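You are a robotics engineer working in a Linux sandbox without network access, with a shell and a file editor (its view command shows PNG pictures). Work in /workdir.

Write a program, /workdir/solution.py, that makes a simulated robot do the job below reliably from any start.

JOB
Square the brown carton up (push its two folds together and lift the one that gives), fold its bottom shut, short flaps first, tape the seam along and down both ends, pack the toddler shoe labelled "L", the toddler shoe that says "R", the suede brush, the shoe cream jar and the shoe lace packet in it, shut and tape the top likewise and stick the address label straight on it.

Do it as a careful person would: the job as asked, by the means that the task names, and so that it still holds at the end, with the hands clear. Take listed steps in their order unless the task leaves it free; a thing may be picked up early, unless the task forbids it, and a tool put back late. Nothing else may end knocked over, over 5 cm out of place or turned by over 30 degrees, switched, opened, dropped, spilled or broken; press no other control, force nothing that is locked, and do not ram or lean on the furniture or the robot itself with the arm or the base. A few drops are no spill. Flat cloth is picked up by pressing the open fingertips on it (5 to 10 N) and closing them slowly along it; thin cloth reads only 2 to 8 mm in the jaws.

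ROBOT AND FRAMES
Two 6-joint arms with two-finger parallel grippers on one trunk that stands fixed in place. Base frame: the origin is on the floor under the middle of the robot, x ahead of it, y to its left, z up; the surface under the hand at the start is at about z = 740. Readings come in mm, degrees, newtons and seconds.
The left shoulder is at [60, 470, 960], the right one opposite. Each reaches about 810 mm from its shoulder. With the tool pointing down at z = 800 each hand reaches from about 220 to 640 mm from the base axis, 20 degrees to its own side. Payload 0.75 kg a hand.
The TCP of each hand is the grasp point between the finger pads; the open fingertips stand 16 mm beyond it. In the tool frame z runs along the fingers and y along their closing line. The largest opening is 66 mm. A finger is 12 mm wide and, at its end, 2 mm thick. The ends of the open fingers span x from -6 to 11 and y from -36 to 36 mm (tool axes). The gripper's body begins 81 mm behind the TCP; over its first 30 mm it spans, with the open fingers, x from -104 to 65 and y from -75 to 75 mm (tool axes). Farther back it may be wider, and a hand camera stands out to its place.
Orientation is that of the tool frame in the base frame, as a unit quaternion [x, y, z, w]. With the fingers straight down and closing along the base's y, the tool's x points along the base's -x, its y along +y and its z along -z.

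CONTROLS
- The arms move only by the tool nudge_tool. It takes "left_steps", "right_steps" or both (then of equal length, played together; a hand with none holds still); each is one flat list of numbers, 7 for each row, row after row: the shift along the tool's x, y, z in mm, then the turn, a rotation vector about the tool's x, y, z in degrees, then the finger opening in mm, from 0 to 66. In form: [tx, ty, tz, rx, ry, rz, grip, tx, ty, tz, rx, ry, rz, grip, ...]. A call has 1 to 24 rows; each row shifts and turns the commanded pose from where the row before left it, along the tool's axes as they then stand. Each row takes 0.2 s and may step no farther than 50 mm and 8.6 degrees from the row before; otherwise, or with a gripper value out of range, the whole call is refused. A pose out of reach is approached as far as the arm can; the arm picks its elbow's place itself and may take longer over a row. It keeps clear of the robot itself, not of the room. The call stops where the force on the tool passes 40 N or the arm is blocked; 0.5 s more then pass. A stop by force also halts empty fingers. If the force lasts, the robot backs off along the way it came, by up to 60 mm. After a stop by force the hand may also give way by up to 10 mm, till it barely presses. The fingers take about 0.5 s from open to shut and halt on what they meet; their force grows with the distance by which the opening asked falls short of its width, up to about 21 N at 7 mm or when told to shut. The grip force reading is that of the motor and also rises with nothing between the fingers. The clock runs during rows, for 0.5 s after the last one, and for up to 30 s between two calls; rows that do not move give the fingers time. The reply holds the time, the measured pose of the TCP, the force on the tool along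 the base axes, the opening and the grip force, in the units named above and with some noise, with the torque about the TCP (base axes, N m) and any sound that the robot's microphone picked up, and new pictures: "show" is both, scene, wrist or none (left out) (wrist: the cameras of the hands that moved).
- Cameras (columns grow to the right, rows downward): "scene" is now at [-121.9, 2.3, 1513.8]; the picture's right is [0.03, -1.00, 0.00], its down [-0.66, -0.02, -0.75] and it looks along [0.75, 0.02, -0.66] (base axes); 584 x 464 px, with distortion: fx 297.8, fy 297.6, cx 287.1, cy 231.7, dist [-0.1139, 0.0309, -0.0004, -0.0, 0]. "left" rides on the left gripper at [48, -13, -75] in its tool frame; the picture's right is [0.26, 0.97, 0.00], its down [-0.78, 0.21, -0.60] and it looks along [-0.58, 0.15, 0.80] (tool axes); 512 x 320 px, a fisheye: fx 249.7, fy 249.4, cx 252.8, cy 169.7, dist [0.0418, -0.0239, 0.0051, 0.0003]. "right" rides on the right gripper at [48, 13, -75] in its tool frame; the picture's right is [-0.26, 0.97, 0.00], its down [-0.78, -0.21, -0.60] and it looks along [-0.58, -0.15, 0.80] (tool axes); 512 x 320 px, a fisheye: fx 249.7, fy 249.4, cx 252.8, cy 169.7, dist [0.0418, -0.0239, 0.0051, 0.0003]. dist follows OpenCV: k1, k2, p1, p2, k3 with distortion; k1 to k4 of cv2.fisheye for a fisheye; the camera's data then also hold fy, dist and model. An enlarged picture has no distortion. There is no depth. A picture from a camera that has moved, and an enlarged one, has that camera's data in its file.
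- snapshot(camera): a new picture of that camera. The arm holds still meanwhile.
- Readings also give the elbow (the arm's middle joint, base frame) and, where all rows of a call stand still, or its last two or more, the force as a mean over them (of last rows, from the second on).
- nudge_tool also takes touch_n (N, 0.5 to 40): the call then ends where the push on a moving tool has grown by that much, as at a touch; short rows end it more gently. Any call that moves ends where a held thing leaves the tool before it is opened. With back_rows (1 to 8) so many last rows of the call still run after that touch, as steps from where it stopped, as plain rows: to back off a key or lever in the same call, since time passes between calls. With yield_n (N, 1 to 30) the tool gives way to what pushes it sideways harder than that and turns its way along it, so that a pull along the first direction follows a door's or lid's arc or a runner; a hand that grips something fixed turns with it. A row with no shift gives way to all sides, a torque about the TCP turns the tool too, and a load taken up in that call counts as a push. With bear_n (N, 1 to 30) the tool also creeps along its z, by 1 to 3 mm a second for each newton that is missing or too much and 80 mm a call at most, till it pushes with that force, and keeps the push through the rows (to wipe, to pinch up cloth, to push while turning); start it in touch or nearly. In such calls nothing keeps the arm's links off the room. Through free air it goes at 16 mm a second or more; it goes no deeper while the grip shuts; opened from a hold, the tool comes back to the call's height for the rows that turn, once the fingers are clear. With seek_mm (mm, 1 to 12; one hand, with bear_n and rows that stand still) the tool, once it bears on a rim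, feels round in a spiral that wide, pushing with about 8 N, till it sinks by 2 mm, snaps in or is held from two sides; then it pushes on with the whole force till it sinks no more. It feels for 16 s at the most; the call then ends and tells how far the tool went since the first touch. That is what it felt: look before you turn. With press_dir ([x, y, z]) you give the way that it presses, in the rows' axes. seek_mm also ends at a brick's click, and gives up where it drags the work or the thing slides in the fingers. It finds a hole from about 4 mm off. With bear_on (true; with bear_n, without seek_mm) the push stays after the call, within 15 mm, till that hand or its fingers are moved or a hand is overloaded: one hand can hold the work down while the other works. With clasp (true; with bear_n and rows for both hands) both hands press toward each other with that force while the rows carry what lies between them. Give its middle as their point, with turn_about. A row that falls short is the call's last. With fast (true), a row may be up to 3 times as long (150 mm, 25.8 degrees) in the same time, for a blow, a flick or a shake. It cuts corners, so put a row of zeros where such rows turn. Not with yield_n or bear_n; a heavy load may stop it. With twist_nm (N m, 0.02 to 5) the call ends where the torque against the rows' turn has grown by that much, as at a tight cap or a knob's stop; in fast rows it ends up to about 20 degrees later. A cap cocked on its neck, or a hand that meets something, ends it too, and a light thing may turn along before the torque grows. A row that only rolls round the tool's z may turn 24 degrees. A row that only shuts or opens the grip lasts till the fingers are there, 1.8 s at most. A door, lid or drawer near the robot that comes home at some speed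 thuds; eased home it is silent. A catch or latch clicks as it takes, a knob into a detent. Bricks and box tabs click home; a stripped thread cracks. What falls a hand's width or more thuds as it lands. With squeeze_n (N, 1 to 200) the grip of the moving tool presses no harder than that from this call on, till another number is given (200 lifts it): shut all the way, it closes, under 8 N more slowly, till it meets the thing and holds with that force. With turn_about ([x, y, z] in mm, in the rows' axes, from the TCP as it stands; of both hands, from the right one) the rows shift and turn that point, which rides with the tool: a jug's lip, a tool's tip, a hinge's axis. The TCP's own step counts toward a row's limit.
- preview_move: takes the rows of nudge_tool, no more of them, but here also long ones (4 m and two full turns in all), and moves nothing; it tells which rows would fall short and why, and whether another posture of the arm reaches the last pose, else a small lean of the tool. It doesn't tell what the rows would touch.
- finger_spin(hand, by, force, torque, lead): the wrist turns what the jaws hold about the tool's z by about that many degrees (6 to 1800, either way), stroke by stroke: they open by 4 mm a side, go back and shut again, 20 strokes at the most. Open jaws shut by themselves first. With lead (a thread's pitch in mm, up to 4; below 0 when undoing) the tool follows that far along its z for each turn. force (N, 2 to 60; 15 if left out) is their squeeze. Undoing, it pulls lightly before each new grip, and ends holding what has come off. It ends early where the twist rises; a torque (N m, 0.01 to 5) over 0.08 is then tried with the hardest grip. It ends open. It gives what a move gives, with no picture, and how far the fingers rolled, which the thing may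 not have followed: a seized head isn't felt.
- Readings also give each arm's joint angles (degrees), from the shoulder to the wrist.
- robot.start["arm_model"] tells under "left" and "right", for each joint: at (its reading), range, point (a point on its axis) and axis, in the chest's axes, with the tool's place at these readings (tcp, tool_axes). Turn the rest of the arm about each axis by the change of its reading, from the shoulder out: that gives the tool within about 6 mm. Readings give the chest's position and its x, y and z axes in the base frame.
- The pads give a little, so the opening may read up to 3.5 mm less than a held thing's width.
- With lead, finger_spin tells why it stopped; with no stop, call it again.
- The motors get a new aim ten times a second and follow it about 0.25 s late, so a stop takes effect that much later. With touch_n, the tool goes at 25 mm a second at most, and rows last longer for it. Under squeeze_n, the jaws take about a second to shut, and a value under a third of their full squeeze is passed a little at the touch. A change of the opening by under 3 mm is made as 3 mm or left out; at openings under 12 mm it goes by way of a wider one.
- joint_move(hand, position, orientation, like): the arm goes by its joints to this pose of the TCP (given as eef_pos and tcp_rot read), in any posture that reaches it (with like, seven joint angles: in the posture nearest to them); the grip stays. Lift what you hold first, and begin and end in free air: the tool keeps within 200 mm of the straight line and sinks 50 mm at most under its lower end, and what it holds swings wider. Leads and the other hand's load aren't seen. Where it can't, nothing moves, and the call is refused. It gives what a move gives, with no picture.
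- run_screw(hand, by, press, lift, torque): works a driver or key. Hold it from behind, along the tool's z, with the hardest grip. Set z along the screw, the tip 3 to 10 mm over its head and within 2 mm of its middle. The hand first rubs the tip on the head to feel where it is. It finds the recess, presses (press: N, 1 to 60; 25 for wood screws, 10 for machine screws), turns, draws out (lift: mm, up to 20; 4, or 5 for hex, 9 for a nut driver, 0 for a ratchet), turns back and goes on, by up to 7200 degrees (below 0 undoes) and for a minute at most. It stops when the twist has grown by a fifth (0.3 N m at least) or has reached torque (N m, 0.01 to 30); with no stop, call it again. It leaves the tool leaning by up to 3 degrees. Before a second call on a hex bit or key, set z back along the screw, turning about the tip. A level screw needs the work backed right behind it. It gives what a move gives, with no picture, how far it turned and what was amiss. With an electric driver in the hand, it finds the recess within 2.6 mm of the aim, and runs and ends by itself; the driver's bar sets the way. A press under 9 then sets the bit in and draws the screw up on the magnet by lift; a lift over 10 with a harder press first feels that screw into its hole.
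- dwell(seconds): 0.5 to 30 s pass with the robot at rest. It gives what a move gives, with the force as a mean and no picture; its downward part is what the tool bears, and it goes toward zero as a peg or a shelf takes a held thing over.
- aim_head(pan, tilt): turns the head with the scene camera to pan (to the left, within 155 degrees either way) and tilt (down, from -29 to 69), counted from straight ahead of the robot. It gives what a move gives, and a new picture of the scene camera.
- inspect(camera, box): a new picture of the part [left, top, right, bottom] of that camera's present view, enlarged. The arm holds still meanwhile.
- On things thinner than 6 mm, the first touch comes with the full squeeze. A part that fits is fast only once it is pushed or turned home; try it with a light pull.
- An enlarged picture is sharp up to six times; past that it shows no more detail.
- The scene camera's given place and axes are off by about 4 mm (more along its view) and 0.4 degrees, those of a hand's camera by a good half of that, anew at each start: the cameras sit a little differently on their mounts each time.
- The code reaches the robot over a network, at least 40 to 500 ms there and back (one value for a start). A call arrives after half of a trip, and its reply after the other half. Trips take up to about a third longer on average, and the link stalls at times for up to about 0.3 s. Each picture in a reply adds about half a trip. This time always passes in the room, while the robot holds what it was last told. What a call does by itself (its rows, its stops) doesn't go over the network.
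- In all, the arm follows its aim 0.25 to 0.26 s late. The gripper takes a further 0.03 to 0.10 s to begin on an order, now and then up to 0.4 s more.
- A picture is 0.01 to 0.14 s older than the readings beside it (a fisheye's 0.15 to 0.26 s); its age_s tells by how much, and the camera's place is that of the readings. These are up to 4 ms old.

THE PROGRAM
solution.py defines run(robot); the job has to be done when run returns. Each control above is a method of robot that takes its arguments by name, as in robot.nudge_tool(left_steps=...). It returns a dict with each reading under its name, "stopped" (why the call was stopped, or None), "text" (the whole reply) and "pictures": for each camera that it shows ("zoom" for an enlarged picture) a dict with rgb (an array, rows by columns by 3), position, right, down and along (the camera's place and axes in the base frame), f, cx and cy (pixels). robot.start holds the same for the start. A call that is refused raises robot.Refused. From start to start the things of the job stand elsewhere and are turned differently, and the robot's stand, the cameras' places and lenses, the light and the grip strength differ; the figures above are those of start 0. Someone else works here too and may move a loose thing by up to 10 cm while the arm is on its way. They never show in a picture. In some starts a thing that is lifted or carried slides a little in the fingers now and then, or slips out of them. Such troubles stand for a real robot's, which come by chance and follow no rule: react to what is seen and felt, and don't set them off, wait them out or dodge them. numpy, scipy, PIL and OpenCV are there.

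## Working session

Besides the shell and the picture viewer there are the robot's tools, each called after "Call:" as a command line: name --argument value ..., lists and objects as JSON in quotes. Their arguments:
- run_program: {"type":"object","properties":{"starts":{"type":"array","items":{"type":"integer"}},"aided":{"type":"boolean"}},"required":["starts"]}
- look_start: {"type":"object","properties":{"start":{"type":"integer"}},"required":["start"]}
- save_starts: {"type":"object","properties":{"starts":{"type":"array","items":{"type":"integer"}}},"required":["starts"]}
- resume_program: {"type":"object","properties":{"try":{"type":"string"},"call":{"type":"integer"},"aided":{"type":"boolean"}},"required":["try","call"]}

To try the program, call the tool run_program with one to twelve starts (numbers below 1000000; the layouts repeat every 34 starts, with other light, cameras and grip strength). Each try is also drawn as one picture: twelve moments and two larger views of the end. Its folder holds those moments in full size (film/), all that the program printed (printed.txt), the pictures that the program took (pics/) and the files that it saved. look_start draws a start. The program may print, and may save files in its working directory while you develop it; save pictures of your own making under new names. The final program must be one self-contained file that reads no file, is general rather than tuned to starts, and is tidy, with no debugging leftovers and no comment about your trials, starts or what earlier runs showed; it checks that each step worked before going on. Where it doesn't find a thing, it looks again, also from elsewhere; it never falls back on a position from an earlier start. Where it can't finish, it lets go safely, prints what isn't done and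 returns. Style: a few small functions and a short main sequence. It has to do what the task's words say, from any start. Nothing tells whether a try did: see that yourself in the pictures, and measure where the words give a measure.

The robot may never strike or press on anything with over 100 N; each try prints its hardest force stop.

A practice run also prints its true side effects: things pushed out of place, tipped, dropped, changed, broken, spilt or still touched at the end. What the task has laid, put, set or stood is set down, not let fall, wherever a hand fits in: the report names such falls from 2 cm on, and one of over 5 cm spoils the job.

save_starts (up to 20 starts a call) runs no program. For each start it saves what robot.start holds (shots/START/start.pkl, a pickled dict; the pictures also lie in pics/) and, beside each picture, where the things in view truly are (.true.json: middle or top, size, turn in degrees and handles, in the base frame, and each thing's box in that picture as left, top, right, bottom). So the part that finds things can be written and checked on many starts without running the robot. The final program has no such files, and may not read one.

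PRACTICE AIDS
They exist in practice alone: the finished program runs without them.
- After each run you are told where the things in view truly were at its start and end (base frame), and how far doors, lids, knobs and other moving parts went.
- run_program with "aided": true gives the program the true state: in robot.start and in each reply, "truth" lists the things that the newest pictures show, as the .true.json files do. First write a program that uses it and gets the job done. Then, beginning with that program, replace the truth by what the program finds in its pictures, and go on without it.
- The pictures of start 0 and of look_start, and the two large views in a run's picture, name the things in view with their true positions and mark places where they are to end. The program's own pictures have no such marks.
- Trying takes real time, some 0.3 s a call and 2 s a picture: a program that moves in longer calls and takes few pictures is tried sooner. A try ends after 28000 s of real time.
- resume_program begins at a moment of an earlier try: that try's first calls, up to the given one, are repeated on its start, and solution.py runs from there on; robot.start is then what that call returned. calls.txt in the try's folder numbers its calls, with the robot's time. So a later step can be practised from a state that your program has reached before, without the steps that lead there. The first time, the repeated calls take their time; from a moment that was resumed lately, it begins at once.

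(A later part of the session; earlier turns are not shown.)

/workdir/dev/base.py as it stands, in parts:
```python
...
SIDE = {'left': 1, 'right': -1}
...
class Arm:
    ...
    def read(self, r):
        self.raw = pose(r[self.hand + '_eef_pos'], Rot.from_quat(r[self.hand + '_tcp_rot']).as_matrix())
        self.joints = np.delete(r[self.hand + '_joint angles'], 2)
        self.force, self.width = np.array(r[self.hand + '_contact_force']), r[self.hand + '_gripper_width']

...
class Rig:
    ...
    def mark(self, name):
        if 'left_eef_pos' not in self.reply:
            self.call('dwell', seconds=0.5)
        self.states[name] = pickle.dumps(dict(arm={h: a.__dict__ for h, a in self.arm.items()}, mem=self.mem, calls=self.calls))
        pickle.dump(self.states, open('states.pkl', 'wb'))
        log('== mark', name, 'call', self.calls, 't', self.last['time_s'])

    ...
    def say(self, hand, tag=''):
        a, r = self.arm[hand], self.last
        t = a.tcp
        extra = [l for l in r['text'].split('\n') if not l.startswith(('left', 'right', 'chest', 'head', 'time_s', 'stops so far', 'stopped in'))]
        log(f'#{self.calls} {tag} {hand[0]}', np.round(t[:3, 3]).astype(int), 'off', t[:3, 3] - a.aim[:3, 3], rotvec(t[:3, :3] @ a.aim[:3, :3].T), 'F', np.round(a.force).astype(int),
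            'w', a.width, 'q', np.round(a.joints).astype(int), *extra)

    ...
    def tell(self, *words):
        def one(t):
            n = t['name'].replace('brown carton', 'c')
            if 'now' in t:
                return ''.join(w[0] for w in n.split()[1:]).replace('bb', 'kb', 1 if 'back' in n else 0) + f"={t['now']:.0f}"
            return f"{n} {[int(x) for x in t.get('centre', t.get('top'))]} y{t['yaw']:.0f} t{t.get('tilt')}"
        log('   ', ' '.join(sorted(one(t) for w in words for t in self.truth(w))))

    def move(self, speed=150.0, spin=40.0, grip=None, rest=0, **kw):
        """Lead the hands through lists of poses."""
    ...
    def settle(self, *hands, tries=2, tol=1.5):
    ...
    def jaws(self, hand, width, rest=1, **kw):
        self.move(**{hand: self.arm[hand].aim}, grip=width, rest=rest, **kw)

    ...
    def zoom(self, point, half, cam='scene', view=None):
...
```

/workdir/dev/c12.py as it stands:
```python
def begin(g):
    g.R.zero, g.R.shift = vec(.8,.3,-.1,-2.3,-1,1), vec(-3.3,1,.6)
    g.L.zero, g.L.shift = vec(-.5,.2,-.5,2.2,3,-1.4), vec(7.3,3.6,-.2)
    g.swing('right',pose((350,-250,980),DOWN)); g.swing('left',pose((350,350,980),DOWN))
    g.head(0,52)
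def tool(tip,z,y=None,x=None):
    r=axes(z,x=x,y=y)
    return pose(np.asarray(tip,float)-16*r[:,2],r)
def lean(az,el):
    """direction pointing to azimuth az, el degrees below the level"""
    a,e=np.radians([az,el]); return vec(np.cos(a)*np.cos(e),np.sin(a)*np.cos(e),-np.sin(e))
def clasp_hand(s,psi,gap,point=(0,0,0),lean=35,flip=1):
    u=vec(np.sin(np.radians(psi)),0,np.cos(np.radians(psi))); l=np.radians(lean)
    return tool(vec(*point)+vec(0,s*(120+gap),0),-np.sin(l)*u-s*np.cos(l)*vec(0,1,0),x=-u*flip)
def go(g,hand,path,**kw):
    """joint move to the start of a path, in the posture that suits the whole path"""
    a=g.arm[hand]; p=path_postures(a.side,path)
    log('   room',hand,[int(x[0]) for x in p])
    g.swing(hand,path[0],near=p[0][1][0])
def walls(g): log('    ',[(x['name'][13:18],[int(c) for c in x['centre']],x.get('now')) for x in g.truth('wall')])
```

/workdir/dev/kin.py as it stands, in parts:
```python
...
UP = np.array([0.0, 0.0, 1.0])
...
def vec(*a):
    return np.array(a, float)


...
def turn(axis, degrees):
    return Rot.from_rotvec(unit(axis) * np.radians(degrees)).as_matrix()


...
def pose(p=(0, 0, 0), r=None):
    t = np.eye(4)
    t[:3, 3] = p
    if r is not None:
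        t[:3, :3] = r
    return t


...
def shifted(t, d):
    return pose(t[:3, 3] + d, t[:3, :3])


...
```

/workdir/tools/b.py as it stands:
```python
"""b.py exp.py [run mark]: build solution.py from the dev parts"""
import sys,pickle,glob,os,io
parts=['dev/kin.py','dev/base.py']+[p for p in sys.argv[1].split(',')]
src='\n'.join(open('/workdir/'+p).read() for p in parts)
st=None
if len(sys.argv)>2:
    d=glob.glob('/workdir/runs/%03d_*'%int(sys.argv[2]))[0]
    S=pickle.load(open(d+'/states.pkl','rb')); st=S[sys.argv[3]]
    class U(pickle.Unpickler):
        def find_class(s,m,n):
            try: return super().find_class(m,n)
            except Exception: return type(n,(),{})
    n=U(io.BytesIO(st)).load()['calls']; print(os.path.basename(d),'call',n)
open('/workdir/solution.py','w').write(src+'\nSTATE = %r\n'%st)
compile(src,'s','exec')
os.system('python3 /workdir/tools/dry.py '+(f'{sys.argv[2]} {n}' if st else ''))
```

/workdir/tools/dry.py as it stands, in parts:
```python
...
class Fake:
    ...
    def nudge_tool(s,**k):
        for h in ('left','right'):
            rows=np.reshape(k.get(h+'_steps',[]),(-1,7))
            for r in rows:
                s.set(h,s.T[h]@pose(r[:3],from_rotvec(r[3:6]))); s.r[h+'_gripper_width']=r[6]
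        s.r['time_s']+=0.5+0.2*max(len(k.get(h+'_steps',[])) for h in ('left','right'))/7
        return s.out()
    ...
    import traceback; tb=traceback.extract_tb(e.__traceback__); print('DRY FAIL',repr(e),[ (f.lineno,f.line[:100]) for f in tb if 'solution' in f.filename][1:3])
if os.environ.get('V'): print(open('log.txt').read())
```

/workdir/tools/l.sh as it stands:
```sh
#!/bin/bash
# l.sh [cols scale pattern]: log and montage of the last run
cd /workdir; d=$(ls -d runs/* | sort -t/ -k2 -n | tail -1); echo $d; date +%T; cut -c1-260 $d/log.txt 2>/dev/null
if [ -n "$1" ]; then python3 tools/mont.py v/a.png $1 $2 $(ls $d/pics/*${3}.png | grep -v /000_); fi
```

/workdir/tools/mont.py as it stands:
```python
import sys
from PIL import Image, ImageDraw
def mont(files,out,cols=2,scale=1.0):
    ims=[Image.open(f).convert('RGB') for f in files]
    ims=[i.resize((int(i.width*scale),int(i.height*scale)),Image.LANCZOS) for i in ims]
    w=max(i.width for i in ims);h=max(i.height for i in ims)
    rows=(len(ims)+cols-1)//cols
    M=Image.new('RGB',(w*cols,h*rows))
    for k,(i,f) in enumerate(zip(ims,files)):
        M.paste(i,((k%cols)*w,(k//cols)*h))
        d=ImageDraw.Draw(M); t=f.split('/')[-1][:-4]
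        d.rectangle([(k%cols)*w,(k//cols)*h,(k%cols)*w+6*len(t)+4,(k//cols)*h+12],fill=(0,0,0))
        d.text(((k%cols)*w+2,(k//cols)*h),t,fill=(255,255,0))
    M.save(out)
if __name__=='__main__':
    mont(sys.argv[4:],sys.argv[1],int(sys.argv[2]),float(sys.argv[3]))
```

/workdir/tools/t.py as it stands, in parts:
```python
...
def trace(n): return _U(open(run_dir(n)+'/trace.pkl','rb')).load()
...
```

Call:
resume_program --try "016_start12" --call 33 --aided true

```text
start 12: the program ran to its end; ended at 97 s after 17 calls; force stops 0; side effects: pc carton right is still touched; pc carton left top is still touched; pc carton right top is still touched; picture: runs/021_start12/film.png
truly, at the start (base frame, mm): brown carton middle [441.0, 100.0, 742.0], turned -90.0 degrees; toddler shoe middle [371.0, 385.0, 762.0], turned 0.0 degrees; brown carton inside top [396.0, 100.0, 828.0], turned -90.0 degrees; toddler shoe middle [669.0, 396.0, 762.0], turned -71.0 degrees; suede brush middle [504.0, 267.0, 754.0], turned -34.0 degrees; shoe cream jar middle [558.0, 453.0, 759.0], turned -73.0 degrees; shoe lace packet middle [606.0, 263.0, 751.0], turned -88.0 degrees; address label middle [511.0, -450.0, 815.0], turned -90.0 degrees; brown carton back bottom flap middle [347.0, -70.0, 752.0], turned to 0.0 degrees (shut 90.0, open 0.0); brown carton back wall middle [441.0, -70.0, 752.0], turned to 178.0 degrees (shut 90.0, open 0.0); brown carton front bottom flap middle [347.0, 100.0, 742.0], turned to 0.0 degrees (shut 90.0, open 0.0); brown carton back top flap middle [535.0, -70.0, 752.0], turned to 0.0 degrees (shut 90.0, open 0.0); brown carton left bottom flap middle [351.0, 135.0, 749.0], turned to 0.0 degrees (shut 90.0, open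 0.0); brown carton left wall middle [441.0, 135.0, 749.0], turned to 2.0 degrees (shut 90.0, open 0.0); red tape gun middle [455.0, -298.0, 769.0], turned 5.0 degrees; brown carton front top flap middle [535.0, 100.0, 742.0], turned to 0.0 degrees (shut 90.0, open 0.0)
truly, at the end (base frame, mm): brown carton middle [365.0, 1.0, 775.0], turned -96.0 degrees; toddler shoe middle [371.0, 385.0, 762.0], turned 0.0 degrees; toddler shoe middle [669.0, 396.0, 762.0], turned -71.0 degrees; suede brush middle [503.0, 280.0, 754.0], turned -23.0 degrees; shoe cream jar middle [558.0, 453.0, 759.0], turned -73.0 degrees; shoe lace packet middle [614.0, 265.0, 751.0], turned -77.0 degrees; address label middle [511.0, -450.0, 815.0], turned -90.0 degrees; brown carton right top flap middle [443.0, -146.0, 889.0], turned to 1.1 degrees (shut 90.0, open 0.0); brown carton right wall middle [353.0, -137.0, 892.0], turned to 60.3 degrees (shut 90.0, open 0.0); brown carton left wall middle [377.0, 97.0, 828.0], turned to 60.3 degrees (shut 90.0, open 0.0); brown carton left top flap middle [466.0, 86.0, 825.0], turned to 1.4 degrees (shut 90.0, open 0.0); brown carton back top flap middle [459.0, -50.0, 941.0], turned to 0.0 degrees (shut 90.0, open 0.0); brown carton back wall middle [366.0, -40.0, 944.0], turned to 119.7 degrees (shut 90.0, open 0.0); brown carton right bottom flap middle [272.0, -107.0, 899.0], turned to 28.6 degrees (shut 90.0, open 0.0); brown carton left bottom flap middle [288.0, 107.0, 831.0], turned to -0.0 degrees (shut 90.0, open 0.0); brown carton back bottom flap middle [274.0, -27.0, 957.0], turned to -13.7 degrees (shut 90.0, open 0.0)
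truly, parts that move: brown carton back bottom flap turns from 90 (shut) to 0 (open) degrees: 0 at the start, -13.7 to 0 on the way, -13.7 at the end; brown carton back wall turns from 90 (shut) to 0 (open) degrees: 178 at the start, 91.3 to 178 on the way, 119.7 at the end; brown carton front bottom flap turns from 90 (shut) to 0 (open) degrees: 0 at the start, 0 to 1.1 on the way, 1.1 at the end; brown carton back top flap turns from 90 (shut) to 0 (open) degrees: 0 at the start, 0 to 0 on the way, 0 at the end; brown carton left bottom flap turns from 90 (shut) to 0 (open) degrees: 0 at the start, 0 to 0 on the way, -0 at the end; brown carton left wall turns from 90 (shut) to 0 (open) degrees: 2 at the start, 2 to 88.7 on the way, 60.3 at the end; brown carton front top flap turns from 90 (shut) to 0 (open) degrees: 0 at the start, 0 to 0 on the way, 0 at the end; brown carton right bottom flap turns from 90 (shut) to 0 (open) degrees: 59.7 at the start, 28.6 to 59.7 on the way, 28.6 at the end
```

```bash
cd /workdir; tools/l.sh 2 0.7 zoom
```

```text
runs/021_start12
21:39:52
   room left [30, -82]
   room right [22, -77]
#40  l [432 245 839] off [ 2.2  5.  -0.9] [-0.2  0.   0.3] F [-6  8  4] w 65.3 q [ 14  36 136 132  74 -65]
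#40  r [472 -39 838] off [ 3.7 -5.2 -2.6] [ 0.   0.3 -0.6] F [-4 -7  1] w 65.8 q [ 33  48  97 133  58 -47]
     [('left ', [440, 224, 829], 86.7), ('right', [477, -17, 830], 86.7), ('back ', [460, 100, 916], 93.3)]
#41  l [437 243 840] off [ 5.9  8.7 -0.6] [ 0.  -0.2  1.2] F [-7 13  6] w 65.8 q [ 14  36 136 133  73 -65]
#41  r [477 -38 839] off [  9.2 -10.3  -1. ] [-0.   0.2 -1.3] F [ -5 -14   4] w 65.8 q [ 33  48  97 133  57 -47]
     [('right', [483, -17, 832], 88.7), ('left ', [445, 223, 829], 88.7), ('back ', [464, 102, 917], 91.3)]
#42  l [440 242 839] off [ 8.1 13.5 -1.1] [-0.  -0.3  2.1] F [-9 18  9] w 65.3 q [ 15  37 135 135  73 -65]
#42  r [484 -40 840] off [ 16.8 -17.4   0.1] [-0.2  0.1 -2.4] F [ -5 -19   4] w 65.5 q [ 33  48  96 134  56 -47]
     [('right', [490, -18, 833], 87.9), ('left ', [449, 222, 829], 87.9), ('back ', [470, 101, 918], 92.1)]
== mark clasp call 42 t 82.5
#43  l [439 241 842] off [ 7.7 12.6 -7.9] [0.9 0.4 2.1] F [  1  12 -11] w 66.0 q [ 15  35 136 135  71 -64]
#43  r [484 -40 850] off [ 17.3 -17.4  -0.1] [-0.3  0.2 -2.5] F [ 7 -9 -6] w 65.5 q [ 33  47  96 133  55 -46]
     [('left ', [448, 222, 831], 86.1), ('right', [491, -18, 843], 86.1), ('back ', [470, 100, 924], 93.9)]
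#44  l [437 239 872] off [ 5.2 10.5 -8.3] [1.  1.  1.7] F [  3  11 -12] w 66.0 q [ 15  28 138 133  67 -60]
#44  r [484 -41 877] off [ 17.1 -18.8  -3.3] [-0.3  0.6 -3.2] F [ 9 -8 -6] w 65.5 q [ 33  42  98 132  53 -43]
     [('left ', [445, 220, 860], 86.1), ('right', [490, -19, 870], 86.1), ('back ', [469, 98, 952], 93.9)]
#45  l [418 174 890] off [  5.3  15.9 -13.7] [1.4 1.9 2.3] F [-2 15 -9] w 66.0 q [ 28  24 135 141  60 -57]
#45  r [ 442 -109  896] off [ 11.3 -14.4  -7.3] [-0.5  1.6 -2.5] F [  6 -10  -5] w 65.5 q [ 29  31 119 136  59 -50]
     [('left ', [425, 154, 879], 86.4), ('right', [449, -88, 889], 86.4), ('back ', [439, 32, 970], 93.6)]
#46  l [406 104 910] off [ 12.   17.  -17.3] [2.  2.  2.8] F [-1 20 -9] w 66.0 q [ 38  23 128 146  51 -54]
#46  r [ 405 -180  918] off [ 11.  -13.2  -9.3] [-0.4  1.9 -3. ] F [  7 -14  -5] w 65.5 q [ 23  19 136 136  63 -53]
     [('right', [413, -160, 910], 86.4), ('left ', [412, 84, 899], 86.5), ('back ', [415, -39, 991], 93.6)]
#47  l [404  89 922] off [-0.1  2.1 -6.5] [1.  0.4 0.6] F [-6  4  0] w 65.8 q [ 35  20 117 106  39  19]
#47  r [ 405 -169  922] off [ 0.7 -2.9 -6.3] [-0.7  0.6 -0.4] F [-6 -2  2] w 65.5 q [ 20  16 124 101  53  16]
     [('right', [399, -145, 900], 60.1), ('left ', [377, 86, 827], 60.1), ('back ', [390, -46, 948], 119.9)]
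#48  l [413  88 917] off [ 0.3  1.4 -4.2] [ 0.4 -0.1  0.4] F [-6  4  4] w 65.8 q [ 29  29 102  81  57  79]
#48  r [ 411 -169  913] off [-1.2 -3.  -8.3] [-0.8  0.5 -0.2] F [-7 -4  2] w 65.5 q [ 16  26 108  80  69  72]
     [('right', [353, -137, 891], 60.4), ('left ', [377, 97, 828], 60.4), ('back ', [366, -40, 944], 119.6)]
== mark end call 50 t 96.6
```

```bash
cd /workdir
cat > dev/e15.py <<'E'
def main(g):
    K=pose((455.5,104,828),turn(UP,8))
    H=lambda d=0: tool((-64-d,0,87),(1,0,0),y=(0,0,-1))
    K1=pose((390,-30,0))
    def Kk(a,lift=0):
        m=turn((0,1,0),a); low=min((m@vec(x,0,-88))[2] for x in (-137,137)); 
        s=a/90
        return pose(K[:3,3]*(1-s)+K1[:3,3]*s)@pose((0,0,-828*(1-s)+740-low+lift),turn(UP,8*(1-s))@m)
    Ks=[Kk(a,min(a,25)) for a in range(0,91,10)]
    g.move(right=shifted(g.R.aim,vec(-20,-60,130)),left=shifted(g.L.aim,vec(0,200,80)),grip=40)
    go(g,'right',[K@H(95),K@H()]+[k@H() for k in Ks])
    g.move(right=K@H(),rest=1); g.settle('right'); g.say('right')
    g.jaws('right',0,rest=2); g.say('right'); g.tell('carton')
    g.mark('pinch')
    for i in (0,3,6):
        g.move(right=[k@H() for k in Ks[i+1:i+4]],speed=100,rest=2); g.say('right'); g.tell('carton'); walls(g)
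    g.zoom(vec(400,-40,880),250)
    g.mark('hang')
    g.move(right=Kk(90,0)@H(),speed=40,rest=2); g.say('right'); g.tell('carton'); walls(g)
    g.jaws('right',50,rest=4); g.tell('carton'); walls(g)
    g.move(right=shifted(g.R.aim,UP*100),rest=2); g.tell('carton'); walls(g)
    g.zoom(vec(400,-40,880),250)
E
python3 tools/b.py dev/c12.py,dev/e15.py 16 end
```

```text
DRY FAIL IndexError('list index out of range') [(403, "go(g,'right',[K@H(95),K@H()]+[k@H() for k in Ks])"), (390, 'g.swing(hand,path[0],near=p[0][1][0])')]
016_start12 call 33
```

```bash
cd /workdir; python3 - <<'E'
s=open('dev/e15.py').read()
s=s.replace("tool((-64-d,0,87),(1,0,0),y=(0,0,-1))","tool((-90-d,0,87),lean(25,0),y=(0,0,-1))").replace("K1=pose((390,-30,0))","K1=pose((380,-60,0))").replace("K@H(95)","K@H(70)")
open('dev/e15.py','w').write(s)
E
python3 tools/b.py dev/c12.py,dev/e15.py 16 end; V=1 python3 tools/dry.py 16 33 | grep -E "^#|room" | cut -c1-150
```

```text
dry ok
016_start12 call 33
   room right [25, -58]
#37  r [353  83 915] off [ 0.1  0.1 -0.1] [0. 0. 0.] F [ 3  4 -6] w 40.0 q [  73   44   92 -128   59   57] 
#38  r [353  83 915] off [ 0.1  0.1 -0.1] [0. 0. 0.] F [ 3  4 -6] w 0.0 q [  73   44   92 -128   59   57] 
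#39  r [ 384   37 1056] off [-0.  -0.8 19.1] [ 1.8 -0.8  0.2] F [ 3  4 -6] w 0.0 q [ 65  19  87 -65  32   3] 
#40  r [ 430  -11 1061] off [ 1.8  0.4 -0.8] [-0. -0. -0.] F [ 3  4 -6] w 0.0 q [ 51  22  68  -3  53 -47] 
#41  r [ 469  -67 1007] off [ 1.7 -0.1  0.1] [ 0.1 -0.1  0. ] F [ 3  4 -6] w 0.0 q [ 37  34  53  22  79 -55] 
#43  r [468 -68 978] off [ 1.  -0.8 -3.1] [-0.   0.1 -0.1] F [ 3  4 -6] w 0.0 q [ 37  34  58  23  74 -57] 
```

Call:
resume_program --try "016_start12" --call 33 --aided true

```text
start 12: the program ran to its end; ended at 94 s after 16 calls; force stops 0; side effects: none; picture: runs/022_start12/film.png
truly, at the start (base frame, mm): brown carton middle [441.0, 100.0, 742.0], turned -90.0 degrees; toddler shoe middle [371.0, 385.0, 762.0], turned 0.0 degrees; brown carton inside top [396.0, 100.0, 828.0], turned -90.0 degrees; toddler shoe middle [669.0, 396.0, 762.0], turned -71.0 degrees; suede brush middle [504.0, 267.0, 754.0], turned -34.0 degrees; shoe cream jar middle [558.0, 453.0, 759.0], turned -73.0 degrees; shoe lace packet middle [606.0, 263.0, 751.0], turned -88.0 degrees; address label middle [511.0, -450.0, 815.0], turned -90.0 degrees; brown carton back bottom flap middle [347.0, -70.0, 752.0], turned to 0.0 degrees (shut 90.0, open 0.0); brown carton back wall middle [441.0, -70.0, 752.0], turned to 178.0 degrees (shut 90.0, open 0.0); brown carton front bottom flap middle [347.0, 100.0, 742.0], turned to 0.0 degrees (shut 90.0, open 0.0); brown carton back top flap middle [535.0, -70.0, 752.0], turned to 0.0 degrees (shut 90.0, open 0.0); brown carton left bottom flap middle [351.0, 135.0, 749.0], turned to 0.0 degrees (shut 90.0, open 0.0); brown carton left wall middle [441.0, 135.0, 749.0], turned to 2.0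 degrees (shut 90.0, open 0.0); red tape gun middle [455.0, -298.0, 769.0], turned 5.0 degrees; brown carton front top flap middle [535.0, 100.0, 742.0], turned to 0.0 degrees (shut 90.0, open 0.0)
truly, at the end (base frame, mm): brown carton middle [495.0, 166.0, 742.0], turned -91.0 degrees; toddler shoe middle [371.0, 385.0, 762.0], turned 0.0 degrees; toddler shoe middle [669.0, 396.0, 762.0], turned -71.0 degrees; shoe cream jar middle [558.0, 453.0, 759.0], turned -73.0 degrees; address label middle [511.0, -450.0, 815.0], turned -90.0 degrees; brown carton back bottom flap middle [401.0, 153.0, 918.0], turned to -4.7 degrees (shut 90.0, open 0.0); brown carton back wall middle [494.0, 151.0, 915.0], turned to 95.1 degrees (shut 90.0, open 0.0); brown carton left bottom flap middle [406.0, 282.0, 829.0], turned to 0.0 degrees (shut 90.0, open 0.0); brown carton left wall middle [496.0, 281.0, 829.0], turned to 84.9 degrees (shut 90.0, open 0.0); brown carton back top flap middle [588.0, 150.0, 915.0], turned to 0.1 degrees (shut 90.0, open 0.0); brown carton left top flap middle [586.0, 280.0, 829.0], turned to 0.1 degrees (shut 90.0, open 0.0); brown carton right wall middle [493.0, 37.0, 828.0], turned to 84.9 degrees (shut 90.0, open 0.0); brown carton right bottom flap middle [424.0, 75.0, 831.0], turned to 59.2 degrees (shut 90.0, open 0.0); brown carton right top flap middle [583.0, 36.0, 828.0], turned to -0.0 degrees (shut 90.0, open 0.0); brown carton front bottom flap middle [401.0, 168.0, 743.0], turned to 1.1 degrees (shut 90.0, open 0.0); brown carton front top flap middle [588.0, 165.0, 742.0], turned to 0.9 degrees (shut 90.0, open 0.0)
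truly, parts that move: brown carton back bottom flap turns from 90 (shut) to 0 (open) degrees: 0 at the start, -4.9 to 0 on the way, -4.7 at the end; brown carton back wall turns from 90 (shut) to 0 (open) degrees: 178 at the start, 93.3 to 178 on the way, 95.1 at the end; brown carton front bottom flap turns from 90 (shut) to 0 (open) degrees: 0 at the start, 0 to 1.1 on the way, 1.1 at the end; brown carton back top flap turns from 90 (shut) to 0 (open) degrees: 0 at the start, 0 to 0.1 on the way, 0.1 at the end; brown carton left bottom flap turns from 90 (shut) to 0 (open) degrees: 0 at the start, 0 to 0 on the way, 0 at the end; brown carton left wall turns from 90 (shut) to 0 (open) degrees: 2 at the start, 2 to 86.7 on the way, 84.9 at the end; brown carton front top flap turns from 90 (shut) to 0 (open) degrees: 0 at the start, 0 to 0.9 on the way, 0.9 at the end; brown carton right bottom flap turns from 90 (shut) to 0 (open) degrees: 59.7 at the start, 59.2 to 59.7 on the way, 59.2 at the end
```

```bash
cd /workdir; tools/l.sh 2 0.7 zoom
```

```text
runs/022_start12
21:41:50
   room right [25, -58]
#38  r [354  83 911] off [ 1.4  0.5 -4.4] [-0.2  0.3 -0.3] F [-1 -6  0] w 39.8 q [  73   45   91 -127   59   57]
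#39  r [354  84 911] off [ 1.3  0.8 -4. ] [-0.5  0.2 -0.2] F [ 0 -3  0] w 0.0 q [  73   45   91 -127   59   56]
    btf=0 bw=95 c [506, 179, 742] y-92 t0 c inside [462, 181, 828] y-92 tNone fbf=1 kbf=-4 lbf=0 lw=85 rbf=59 rw=85
== mark pinch call 39 t 76.4
#40  r [ 384   38 1025] off [ -0.5  -0.4 -12.3] [-1.1  0.5  0.1] F [ 0  1 -4] w 0.0 q [ 66  21  88 -66  32   3]
    btf=0 bw=95 c [495, 166, 742] y-91 t0 c inside [450, 167, 828] y-91 tNone kbf=-5 lbf=0 ltf=0 lw=85 rbf=59 rw=85
     [('back ', [494, 151, 915], 95.1), ('left ', [496, 281, 829], 84.9), ('right', [493, 37, 828], 84.9)]
#41  r [ 426  -10 1053] off [-2.2  0.7 -9.1] [-0.7  0.3  0.2] F [-8 -8 -4] w 0.0 q [ 52  22  69  -3  53 -46]
    btf=0 bw=95 c [495, 166, 742] y-91 t0 c inside [450, 167, 828] y-91 tNone kbf=-5 lbf=0 ltf=0 lw=85 rbf=59 rw=85
     [('back ', [494, 151, 915], 95.1), ('left ', [496, 281, 829], 84.9), ('right', [493, 37, 828], 84.9)]
#42  r [469 -68 999] off [ 1.5 -1.3 -7.5] [-0.6  0.4 -0.1] F [-12  -8  -4] w 0.0 q [ 37  35  53  22  78 -55]
    btf=0 bw=95 c [495, 166, 742] y-91 t0 c inside [450, 167, 828] y-91 tNone kbf=-5 lbf=0 lw=85 rbf=59 rtf=-0 rw=85
     [('back ', [494, 151, 915], 95.1), ('right', [493, 37, 828], 84.9), ('left ', [496, 281, 829], 84.9)]
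== mark hang call 44 t 85.6
#45  r [468 -69 972] off [ 0.9 -2.7 -9. ] [-0.9  0.3  0.1] F [1 2 4] w 0.0 q [ 37  35  58  22  74 -57]
    btf=0 bw=95 c [495, 166, 742] y-91 t0 c inside [450, 167, 828] y-91 tNone kbf=-5 lbf=0 lw=85 rbf=59 rtf=-0 rw=85
     [('right', [493, 37, 828], 84.9), ('back ', [494, 151, 915], 95.1), ('left ', [496, 281, 829], 84.9)]
    btf=0 bw=95 c [495, 166, 742] y-91 t0 c inside [450, 167, 828] y-91 tNone kbf=-5 lbf=0 lw=85 rbf=59 rtf=-0 rw=85
     [('right', [493, 37, 828], 84.9), ('back ', [494, 151, 915], 95.1), ('left ', [496, 281, 829], 84.9)]
    btf=0 bw=95 c [495, 166, 742] y-91 t0 c inside [450, 167, 828] y-91 tNone kbf=-5 lbf=0 ltf=0 lw=85 rbf=59 rw=85
     [('back ', [494, 151, 915], 95.1), ('left ', [496, 281, 829], 84.9), ('right', [493, 37, 828], 84.9)]
== mark end call 49 t 93.5
```

View /workdir/v/a.png

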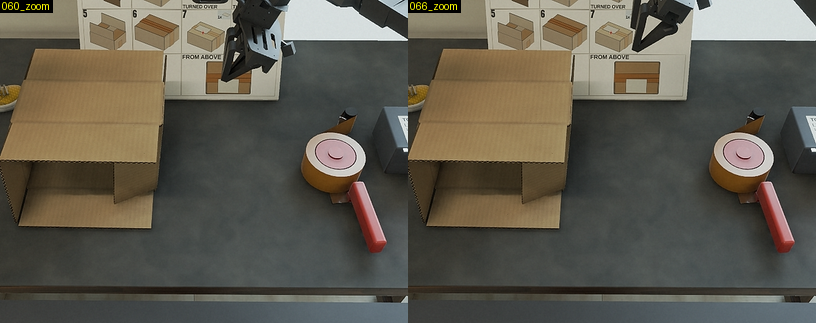

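```bash
cd /workdir; cat > tools/tr.py <<'E'
import sys; sys.path.insert(0,'/workdir/tools')
from t import *
n,a,b=map(int,sys.argv[1:4]); w=sys.argv[4:] or ['back wall']
for t in trace(n):
    if a<=t['n']<=b and 'time_s' in t['r']:
        print(t['n'],t['name'][:6],t['r']['time_s'],*[(h[0],np.round(t['arm'][h]['tcp'][:3,3]).astype(int).tolist()) for h in t['arm']],[ (x['name'][-16:],[int(c) for c in x.get('centre',x.get('top'))],x.get('now',x.get('yaw'))) for x in t['r'].get('truth',[]) if any(k in x['name'] for k in w)])
E
python3 tools/tr.py 22 34 39
```

```text
34 nudge_ 67.6 ('l', [445, 276, 1040]) ('r', [311, -78, 959]) [('carton back wall', [456, 99, 915], 93.3)]
35 joint_ 70.9 ('l', [445, 277, 1041]) ('r', [287, 69, 921]) [('carton back wall', [449, 140, 925], 95.2)]
36 nudge_ 72.4 ('l', [445, 277, 1041]) ('r', [353, 79, 904]) [('carton back wall', [509, 162, 917], 95.0)]
37 nudge_ 73.6 ('l', [445, 277, 1041]) ('r', [354, 84, 910]) [('carton back wall', [511, 164, 920], 95.0)]
38 nudge_ 74.8 ('l', [445, 277, 1041]) ('r', [354, 83, 911]) [('carton back wall', [511, 164, 920], 95.0)]
39 nudge_ 76.4 ('l', [444, 277, 1041]) ('r', [354, 84, 911]) [('carton back wall', [506, 164, 915], 95.0)]
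```

```bash
cd /workdir; python3 - <<'E'
s=open('dev/e15.py').read()
s=s.replace("g.move(right=shifted(g.R.aim,vec(-20,-60,130))","g.move(right=shifted(g.R.aim,vec(-20,-200,160))").replace("go(g,'right',[K@H(70),K@H()]+[k@H() for k in Ks])","go(g,'right',[shifted(K@H(70),vec(0,-250,100)),shifted(K@H(70),vec(0,-100,50)),K@H(70),K@H()]+[k@H() for k in Ks]); g.move(right=K@H(70),rest=1); g.settle('right'); walls(g)")
open('dev/e15.py','w').write(s)
E
python3 tools/b.py dev/c12.py,dev/e15.py 16 end
```

```text
dry ok
016_start12 call 33
```

Call:
resume_program --try "016_start12" --call 33 --aided true

```text
start 12: the program ran to its end; ended at 100 s after 19 calls; force stops 0; side effects: none; picture: runs/023_start12/film.png
truly, at the start (base frame, mm): brown carton middle [441.0, 100.0, 742.0], turned -90.0 degrees; toddler shoe middle [371.0, 385.0, 762.0], turned 0.0 degrees; brown carton inside top [396.0, 100.0, 828.0], turned -90.0 degrees; toddler shoe middle [669.0, 396.0, 762.0], turned -71.0 degrees; suede brush middle [504.0, 267.0, 754.0], turned -34.0 degrees; shoe cream jar middle [558.0, 453.0, 759.0], turned -73.0 degrees; shoe lace packet middle [606.0, 263.0, 751.0], turned -88.0 degrees; address label middle [511.0, -450.0, 815.0], turned -90.0 degrees; brown carton back bottom flap middle [347.0, -70.0, 752.0], turned to 0.0 degrees (shut 90.0, open 0.0); brown carton back wall middle [441.0, -70.0, 752.0], turned to 178.0 degrees (shut 90.0, open 0.0); brown carton front bottom flap middle [347.0, 100.0, 742.0], turned to 0.0 degrees (shut 90.0, open 0.0); brown carton back top flap middle [535.0, -70.0, 752.0], turned to 0.0 degrees (shut 90.0, open 0.0); brown carton left bottom flap middle [351.0, 135.0, 749.0], turned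 to 0.0 degrees (shut 90.0, open 0.0); brown carton left wall middle [441.0, 135.0, 749.0], turned to 2.0 degrees (shut 90.0, open 0.0); red tape gun middle [455.0, -298.0, 769.0], turned 5.0 degrees; brown carton front top flap middle [535.0, 100.0, 742.0], turned to 0.0 degrees (shut 90.0, open 0.0)
truly, at the end (base frame, mm): brown carton middle [296.0, -57.0, 876.0], turned -90.0 degrees; toddler shoe middle [371.0, 385.0, 762.0], turned 0.0 degrees; brown carton inside top [383.0, -57.0, 921.0], turned -90.0 degrees; toddler shoe middle [669.0, 396.0, 762.0], turned -71.0 degrees; suede brush middle [503.0, 280.0, 754.0], turned -23.0 degrees; shoe cream jar middle [558.0, 453.0, 759.0], turned -73.0 degrees; shoe lace packet middle [614.0, 265.0, 751.0], turned -77.0 degrees; address label middle [511.0, -450.0, 815.0], turned -90.0 degrees; brown carton back bottom flap middle [471.0, -67.0, 970.0], turned to -1.1 degrees (shut 90.0, open 0.0); brown carton right bottom flap middle [385.0, -147.0, 945.0], turned to 59.5 degrees (shut 90.0, open 0.0); brown carton left bottom flap middle [383.0, 60.0, 966.0], turned to 0.0 degrees (shut 90.0, open 0.0); brown carton back wall middle [470.0, -67.0, 876.0], turned to 93.2 degrees (shut 90.0, open 0.0); brown carton front bottom flap middle [297.0, -57.0, 970.0], turned to 1.1 degrees (shut 90.0, open 0.0); brown carton right wall middle [383.0, -184.0, 876.0], turned to 86.8 degrees (shut 90.0, open 0.0); brown carton left wall middle [383.0, 60.0, 876.0], turned to 86.8 degrees (shut 90.0, open 0.0); brown carton back top flap middle [469.0, -67.0, 783.0], turned to 1.1 degrees (shut 90.0, open 0.0)
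truly, parts that move: brown carton back bottom flap turns from 90 (shut) to 0 (open) degrees: 0 at the start, -4.3 to 0 on the way, -1.1 at the end; brown carton back wall turns from 90 (shut) to 0 (open) degrees: 178 at the start, 92.8 to 178 on the way, 93.2 at the end; brown carton front bottom flap turns from 90 (shut) to 0 (open) degrees: 0 at the start, 0 to 1.1 on the way, 1.1 at the end; brown carton back top flap turns from 90 (shut) to 0 (open) degrees: 0 at the start, 0 to 1.1 on the way, 1.1 at the end; brown carton left bottom flap turns from 90 (shut) to 0 (open) degrees: 0 at the start, 0 to 0 on the way, 0 at the end; brown carton left wall turns from 90 (shut) to 0 (open) degrees: 2 at the start, 2 to 87.2 on the way, 86.8 at the end; brown carton front top flap turns from 90 (shut) to 0 (open) degrees: 0 at the start, 0 to 0 on the way, 0 at the end; brown carton right bottom flap turns from 90 (shut) to 0 (open) degrees: 59.7 at the start, 59.5 to 59.7 on the way, 59.5 at the end
```

```bash
cd /workdir; tools/l.sh 2 0.7 zoom | grep -v btf=
```

```text
runs/023_start12
21:43:14
   room right [25, -58]
     [('back ', [456, 99, 915], 93.3), ('left ', [439, 224, 829], 86.7), ('right', [472, -17, 828], 86.7)]
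#41  r [353  83 913] off [ 0.1  0.5 -2.3] [-0.3  0.1  0. ] F [-1  2  0] w 40.0 q [  73   45   91 -128   59   57]
#42  r [352  85 916] off [-1.1  1.8  0.6] [ 0.  -0.3  0.4] F [-1 -1  4] w 2.6 q [  73   45   91 -128   59   57]
== mark pinch call 42 t 81.8
#43  r [ 383   38 1020] off [ -1.3  -0.4 -17.4] [-1.4  0.9  0.1] F [-1  2 -6] w 2.6 q [ 66  21  88 -66  32   4]
     [('back ', [472, 46, 968], 93.8), ('right', [441, -76, 895], 86.2), ('left ', [419, 167, 889], 86.2)]
#44  r [ 428  -12 1050] off [ -0.7  -1.4 -11.7] [-1.1  0.5  0.1] F [-8 -8 -6] w 2.6 q [ 52  22  69  -3  53 -46]
     [('back ', [481, -11, 961], 94.1), ('right', [414, -132, 918], 85.9), ('left ', [403, 112, 911], 85.9)]
#45  r [467 -66 998] off [ 0.2  0.6 -8.7] [-0.9  0.3  0. ] F [-7 -5 -2] w 2.6 q [ 37  35  53  22  78 -55]
     [('back ', [472, -67, 894], 94.9), ('right', [385, -182, 890], 85.1), ('left ', [386, 62, 883], 85.1)]
== mark hang call 47 t 91.1
#48  r [471 -68 980] off [ 3.5 -1.2 -1.3] [-0.3  0.1 -0.4] F [ 7  2 14] w 2.6 q [ 37  35  57  22  74 -56]
     [('back ', [469, -67, 876], 93.2), ('right', [383, -184, 876], 86.8), ('left ', [383, 60, 876], 86.8)]
     [('back ', [470, -67, 876], 93.2), ('right', [383, -184, 876], 86.8), ('left ', [383, 60, 876], 86.8)]
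     [('back ', [470, -67, 876], 93.2), ('right', [383, -184, 876], 86.8), ('left ', [383, 60, 876], 86.8)]
== mark end call 52 t 100.0
```

View /workdir/v/a.png

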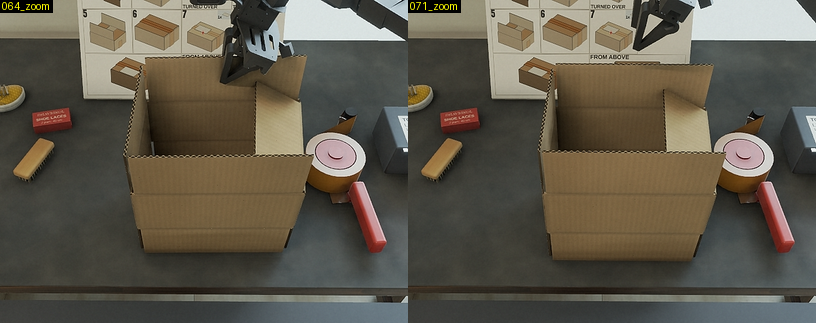

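```bash
cd /workdir
cat > dev/e16.py <<'E'
def main(g):
    K=pose((383,-62,876))
    def F(s,a,r=55):
        a=np.radians(a); d=vec(0,-s*np.sin(a),np.cos(a)); n=vec(0,s*np.cos(a),np.sin(a))
        el=np.interp(np.degrees(a),[0,90,140],[45,70,80])
        return K@tool(vec(0,s*122,47)+r*d+4*n,lean(-90*s,el),x=(0,-s,-1))
    for h,s in SIDE.items():
        go(g,h,[shifted(F(s,-25),vec(0,s*120,80))]+[F(s,a) for a in range(-20,141,20)])
    def both(A,**k): g.move(left=[F(1,a) for a in A],right=[F(-1,a) for a in A],speed=80,**k)
    both([-25],grip=0); g.settle('left','right')
    both(range(-20,91,10),rest=2); g.say('left'); g.say('right'); g.tell('carton')
    g.mark('s90')
    both(range(80,19,-10),rest=4); g.tell('carton')
    both(range(20,116,10),rest=2); g.say('left'); g.say('right'); g.tell('carton')
    both(range(110,39,-10),rest=4); g.tell('carton')
    both(range(40,141,10),rest=2); g.say('left'); g.say('right'); g.tell('carton')
    g.zoom(vec(383,-62,920),200)
    both(range(130,39,-10),rest=4); g.tell('carton')
    g.zoom(vec(383,-62,920),200)
E
python3 tools/b.py dev/c12.py,dev/e16.py 23 end
```

```text
dry ok
023_start12 call 52
```

Call:
resume_program --try "023_start12" --call 52 --aided true

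```text
start 12: the program crashed; ended at 109 s after 6 calls; force stops 0; side effects: none; picture: runs/024_start12/film.png
truly, at the start (base frame, mm): brown carton middle [441.0, 100.0, 742.0], turned -90.0 degrees; toddler shoe middle [371.0, 385.0, 762.0], turned 0.0 degrees; brown carton inside top [396.0, 100.0, 828.0], turned -90.0 degrees; toddler shoe middle [669.0, 396.0, 762.0], turned -71.0 degrees; suede brush middle [504.0, 267.0, 754.0], turned -34.0 degrees; shoe cream jar middle [558.0, 453.0, 759.0], turned -73.0 degrees; shoe lace packet middle [606.0, 263.0, 751.0], turned -88.0 degrees; address label middle [511.0, -450.0, 815.0], turned -90.0 degrees; brown carton back bottom flap middle [347.0, -70.0, 752.0], turned to 0.0 degrees (shut 90.0, open 0.0); brown carton back wall middle [441.0, -70.0, 752.0], turned to 178.0 degrees (shut 90.0, open 0.0); brown carton front bottom flap middle [347.0, 100.0, 742.0], turned to 0.0 degrees (shut 90.0, open 0.0); brown carton back top flap middle [535.0, -70.0, 752.0], turned to 0.0 degrees (shut 90.0, open 0.0); brown carton left bottom flap middle [351.0, 135.0, 749.0], turned to 0.0 degrees (shut 90.0, open 0.0); brown carton left wall middle [441.0, 135.0, 749.0], turned to 2.0 degrees (shut 90.0, open 0.0); red tape gun middle [455.0, -298.0, 769.0], turned 5.0 degrees; brown carton front top flap middle [535.0, 100.0, 742.0], turned to 0.0 degrees (shut 90.0, open 0.0)
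truly, at the end (base frame, mm): brown carton middle [296.0, -57.0, 876.0], turned -90.0 degrees; toddler shoe middle [371.0, 385.0, 762.0], turned 0.0 degrees; brown carton inside top [383.0, -57.0, 921.0], turned -90.0 degrees; toddler shoe middle [669.0, 396.0, 762.0], turned -71.0 degrees; suede brush middle [503.0, 280.0, 754.0], turned -23.0 degrees; shoe cream jar middle [558.0, 453.0, 759.0], turned -73.0 degrees; shoe lace packet middle [614.0, 265.0, 751.0], turned -77.0 degrees; address label middle [511.0, -450.0, 815.0], turned -90.0 degrees; brown carton left bottom flap middle [383.0, 60.0, 966.0], turned to 0.0 degrees (shut 90.0, open 0.0); brown carton right bottom flap middle [385.0, -147.0, 945.0], turned to 59.5 degrees (shut 90.0, open 0.0); brown carton right wall middle [383.0, -184.0, 876.0], turned to 86.8 degrees (shut 90.0, open 0.0); brown carton left wall middle [383.0, 60.0, 876.0], turned to 86.8 degrees (shut 90.0, open 0.0); brown carton front bottom flap middle [297.0, -57.0, 970.0], turned to 1.1 degrees (shut 90.0, open 0.0); brown carton back bottom flap middle [471.0, -67.0, 970.0], turned to -1.1 degrees (shut 90.0, open 0.0); brown carton right top flap middle [383.0, -184.0, 787.0], turned to -0.0 degrees (shut 90.0, open 0.0); brown carton left top flap middle [383.0, 60.0, 787.0], turned to 0.1 degrees (shut 90.0, open 0.0)
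truly, parts that move: brown carton back bottom flap turns from 90 (shut) to 0 (open) degrees: 0 at the start, -4.3 to 0 on the way, -1.1 at the end; brown carton back wall turns from 90 (shut) to 0 (open) degrees: 178 at the start, 92.8 to 178 on the way, 93.2 at the end; brown carton front bottom flap turns from 90 (shut) to 0 (open) degrees: 0 at the start, 0 to 1.1 on the way, 1.1 at the end; brown carton back top flap turns from 90 (shut) to 0 (open) degrees: 0 at the start, 0 to 1.1 on the way, 1.1 at the end; brown carton left bottom flap turns from 90 (shut) to 0 (open) degrees: 0 at the start, 0 to 0 on the way, 0 at the end; brown carton left wall turns from 90 (shut) to 0 (open) degrees: 2 at the start, 2 to 87.2 on the way, 86.8 at the end; brown carton front top flap turns from 90 (shut) to 0 (open) degrees: 0 at the start, 0 to 0 on the way, 0 at the end; brown carton right bottom flap turns from 90 (shut) to 0 (open) degrees: 59.7 at the start, 59.5 to 59.7 on the way, 59.5 at the end
Traceback (most recent call last):
  File "solution.py", line 367, in run
    main(g)
    ~~~~^^^
  File "solution.py", line 403, in main
    both(range(-20,91,10),rest=2); g.say('left'); g.say('right'); g.tell('carton')
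    ~~~~^^^^^^^^^^^^^^^^^^^^^^^^^
  File "solution.py", line 401, in both
    def both(A,**k): g.move(left=[F(1,a) for a in A],right=[F(-1,a) for a in A],speed=80,**k)
                     ~~~~~~^^^^^^^^^^^^^^^^^^^^^^^^^^^^^^^^^^^^^^^^^^^^^^^^^^^^^^^^^^^^^^^^^^
  File "solution.py", line 314, in move
    r = self.call('nudge_tool', **rows, **kw)
  File "solution.py", line 259, in call
    r = getattr(self.robot, name)(**kw)
Refused: row 12 steps farther than a row can; nothing moved
```

```bash
cd /workdir; tools/l.sh 2 0.7 zoom
```

```text
runs/024_start12
21:45:36
   room left [-79, -79]
   room right [-96, -96]
== mark end call 57 t 109.0ls: cannot access 'runs/024_start12/pics/*zoom.png': No such file or directory
Traceback (most recent call last):
  File "/workdir/tools/mont.py", line 16, in <module>
    mont(sys.argv[4:],sys.argv[1],int(sys.argv[2]),float(sys.argv[3]))
    ~~~~^^^^^^^^^^^^^^^^^^^^^^^^^^^^^^^^^^^^^^^^^^^^^^^^^^^^^^^^^^^^^^
  File "/workdir/tools/mont.py", line 6, in mont
    w=max(i.width for i in ims);h=max(i.height for i in ims)
ValueError: max() iterable argument is empty
```

View /workdir/v/a.png

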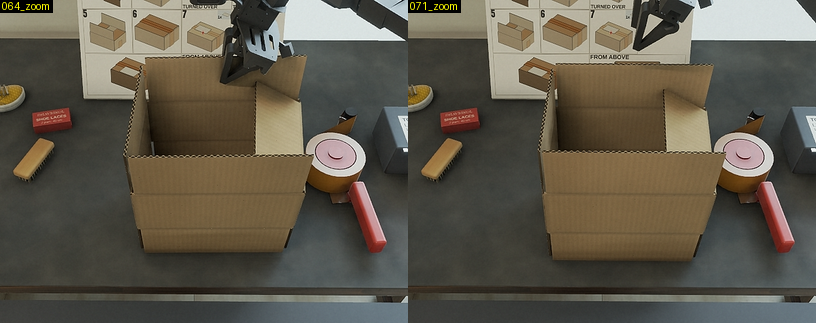

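```bash
cd /workdir; python3 - <<'E'
s=open('tools/dry.py').read()
s=s.replace("            for r in rows:\n","            for r in rows:\n                assert np.linalg.norm(r[:3])<=50 and np.linalg.norm(r[3:6])<=8.6,('ROW',h,r)\n")
s=s.replace("if os.environ.get('V'): print(open('log.txt').read())","L=open('log.txt').read()\nprint(L if os.environ.get('V') else ' '.join(l.strip() for l in L.split('\\n') if 'room' in l))")
open('tools/dry.py','w').write(s)
s=open('dev/e16.py').read().replace("x=(0,-s,-1)","x=(0,-s,1)")
open('dev/e16.py','w').write(s)
s=open('tools/l.sh').read().replace('if [ -n "$1" ]; then','rm -f v/a.png\nif [ -n "$1" ]; then').replace("grep -v /000_); fi","grep -v /000_) 2>/dev/null; fi")
open('tools/l.sh','w').write(s)
E
python3 tools/b.py dev/c12.py,dev/e16.py 23 end
```

```text
dry ok
room left [32, 1] room right [35, 3]
023_start12 call 52
```

Call:
resume_program --try "023_start12" --call 52 --aided true

```text
start 12: the program ran to its end; ended at 133 s after 14 calls; force stops 0; side effects: none; picture: runs/025_start12/film.png
truly, at the start (base frame, mm): brown carton middle [441.0, 100.0, 742.0], turned -90.0 degrees; toddler shoe middle [371.0, 385.0, 762.0], turned 0.0 degrees; brown carton inside top [396.0, 100.0, 828.0], turned -90.0 degrees; toddler shoe middle [669.0, 396.0, 762.0], turned -71.0 degrees; suede brush middle [504.0, 267.0, 754.0], turned -34.0 degrees; shoe cream jar middle [558.0, 453.0, 759.0], turned -73.0 degrees; shoe lace packet middle [606.0, 263.0, 751.0], turned -88.0 degrees; address label middle [511.0, -450.0, 815.0], turned -90.0 degrees; brown carton back bottom flap middle [347.0, -70.0, 752.0], turned to 0.0 degrees (shut 90.0, open 0.0); brown carton back wall middle [441.0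, -70.0, 752.0], turned to 178.0 degrees (shut 90.0, open 0.0); brown carton front bottom flap middle [347.0, 100.0, 742.0], turned to 0.0 degrees (shut 90.0, open 0.0); brown carton back top flap middle [535.0, -70.0, 752.0], turned to 0.0 degrees (shut 90.0, open 0.0); brown carton left bottom flap middle [351.0, 135.0, 749.0], turned to 0.0 degrees (shut 90.0, open 0.0); brown carton left wall middle [441.0, 135.0, 749.0], turned to 2.0 degrees (shut 90.0, open 0.0); red tape gun middle [455.0, -298.0, 769.0], turned 5.0 degrees; brown carton front top flap middle [535.0, 100.0, 742.0], turned to 0.0 degrees (shut 90.0, open 0.0)
truly, at the end (base frame, mm): brown carton middle [278.0, -153.0, 876.0], turned -76.0 degrees; toddler shoe middle [371.0, 385.0, 762.0], turned 0.0 degrees; brown carton inside top [362.0, -132.0, 921.0], turned -76.0 degrees; toddler shoe middle [669.0, 396.0, 762.0], turned -71.0 degrees; suede brush middle [503.0, 280.0, 754.0], turned -23.0 degrees; shoe cream jar middle [558.0, 453.0, 759.0], turned -73.0 degrees; shoe lace packet middle [614.0, 265.0, 751.0], turned -77.0 degrees; address label middle [511.0, -450.0, 815.0], turned -90.0 degrees; brown carton right bottom flap middle [385.0, -214.0, 938.0], turned to 70.5 degrees (shut 90.0, open 0.0); brown carton left bottom flap middle [333.0, -18.0, 966.0], turned to 0.1 degrees (shut 90.0, open 0.0); brown carton back bottom flap middle [450.0, -119.0, 970.0], turned to -2.7 degrees (shut 90.0, open 0.0); brown carton front bottom flap middle [279.0, -153.0, 970.0], turned to 1.1 degrees (shut 90.0, open 0.0); brown carton left wall middle [333.0, -18.0, 876.0], turned to 86.8 degrees (shut 90.0, open 0.0); brown carton back wall middle [448.0, -119.0, 876.0], turned to 93.2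 degrees (shut 90.0, open 0.0); brown carton right wall middle [393.0, -254.0, 876.0], turned to 86.8 degrees (shut 90.0, open 0.0); brown carton left top flap middle [333.0, -18.0, 787.0], turned to 0.1 degrees (shut 90.0, open 0.0)
truly, parts that move: brown carton back bottom flap turns from 90 (shut) to 0 (open) degrees: 0 at the start, -3.5 to 0 on the way, -2.7 at the end; brown carton back wall turns from 90 (shut) to 0 (open) degrees: 178 at the start, 89.5 to 178 on the way, 93.2 at the end; brown carton front bottom flap turns from 90 (shut) to 0 (open) degrees: 0 at the start, 0 to 1.1 on the way, 1.1 at the end; brown carton back top flap turns from 90 (shut) to 0 (open) degrees: 0 at the start, 0 to 1.7 on the way, 1.3 at the end; brown carton left bottom flap turns from 90 (shut) to 0 (open) degrees: 0 at the start, 0 to 1.8 on the way, 0.1 at the end; brown carton left wall turns from 90 (shut) to 0 (open) degrees: 2 at the start, 2 to 90.5 on the way, 86.8 at the end; brown carton front top flap turns from 90 (shut) to 0 (open) degrees: 0 at the start, 0 to 0.3 on the way, 0.3 at the end; brown carton right bottom flap turns from 90 (shut) to 0 (open) degrees: 59.5 at the start, 59.5 to 83.8 on the way, 70.5 at the end
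```

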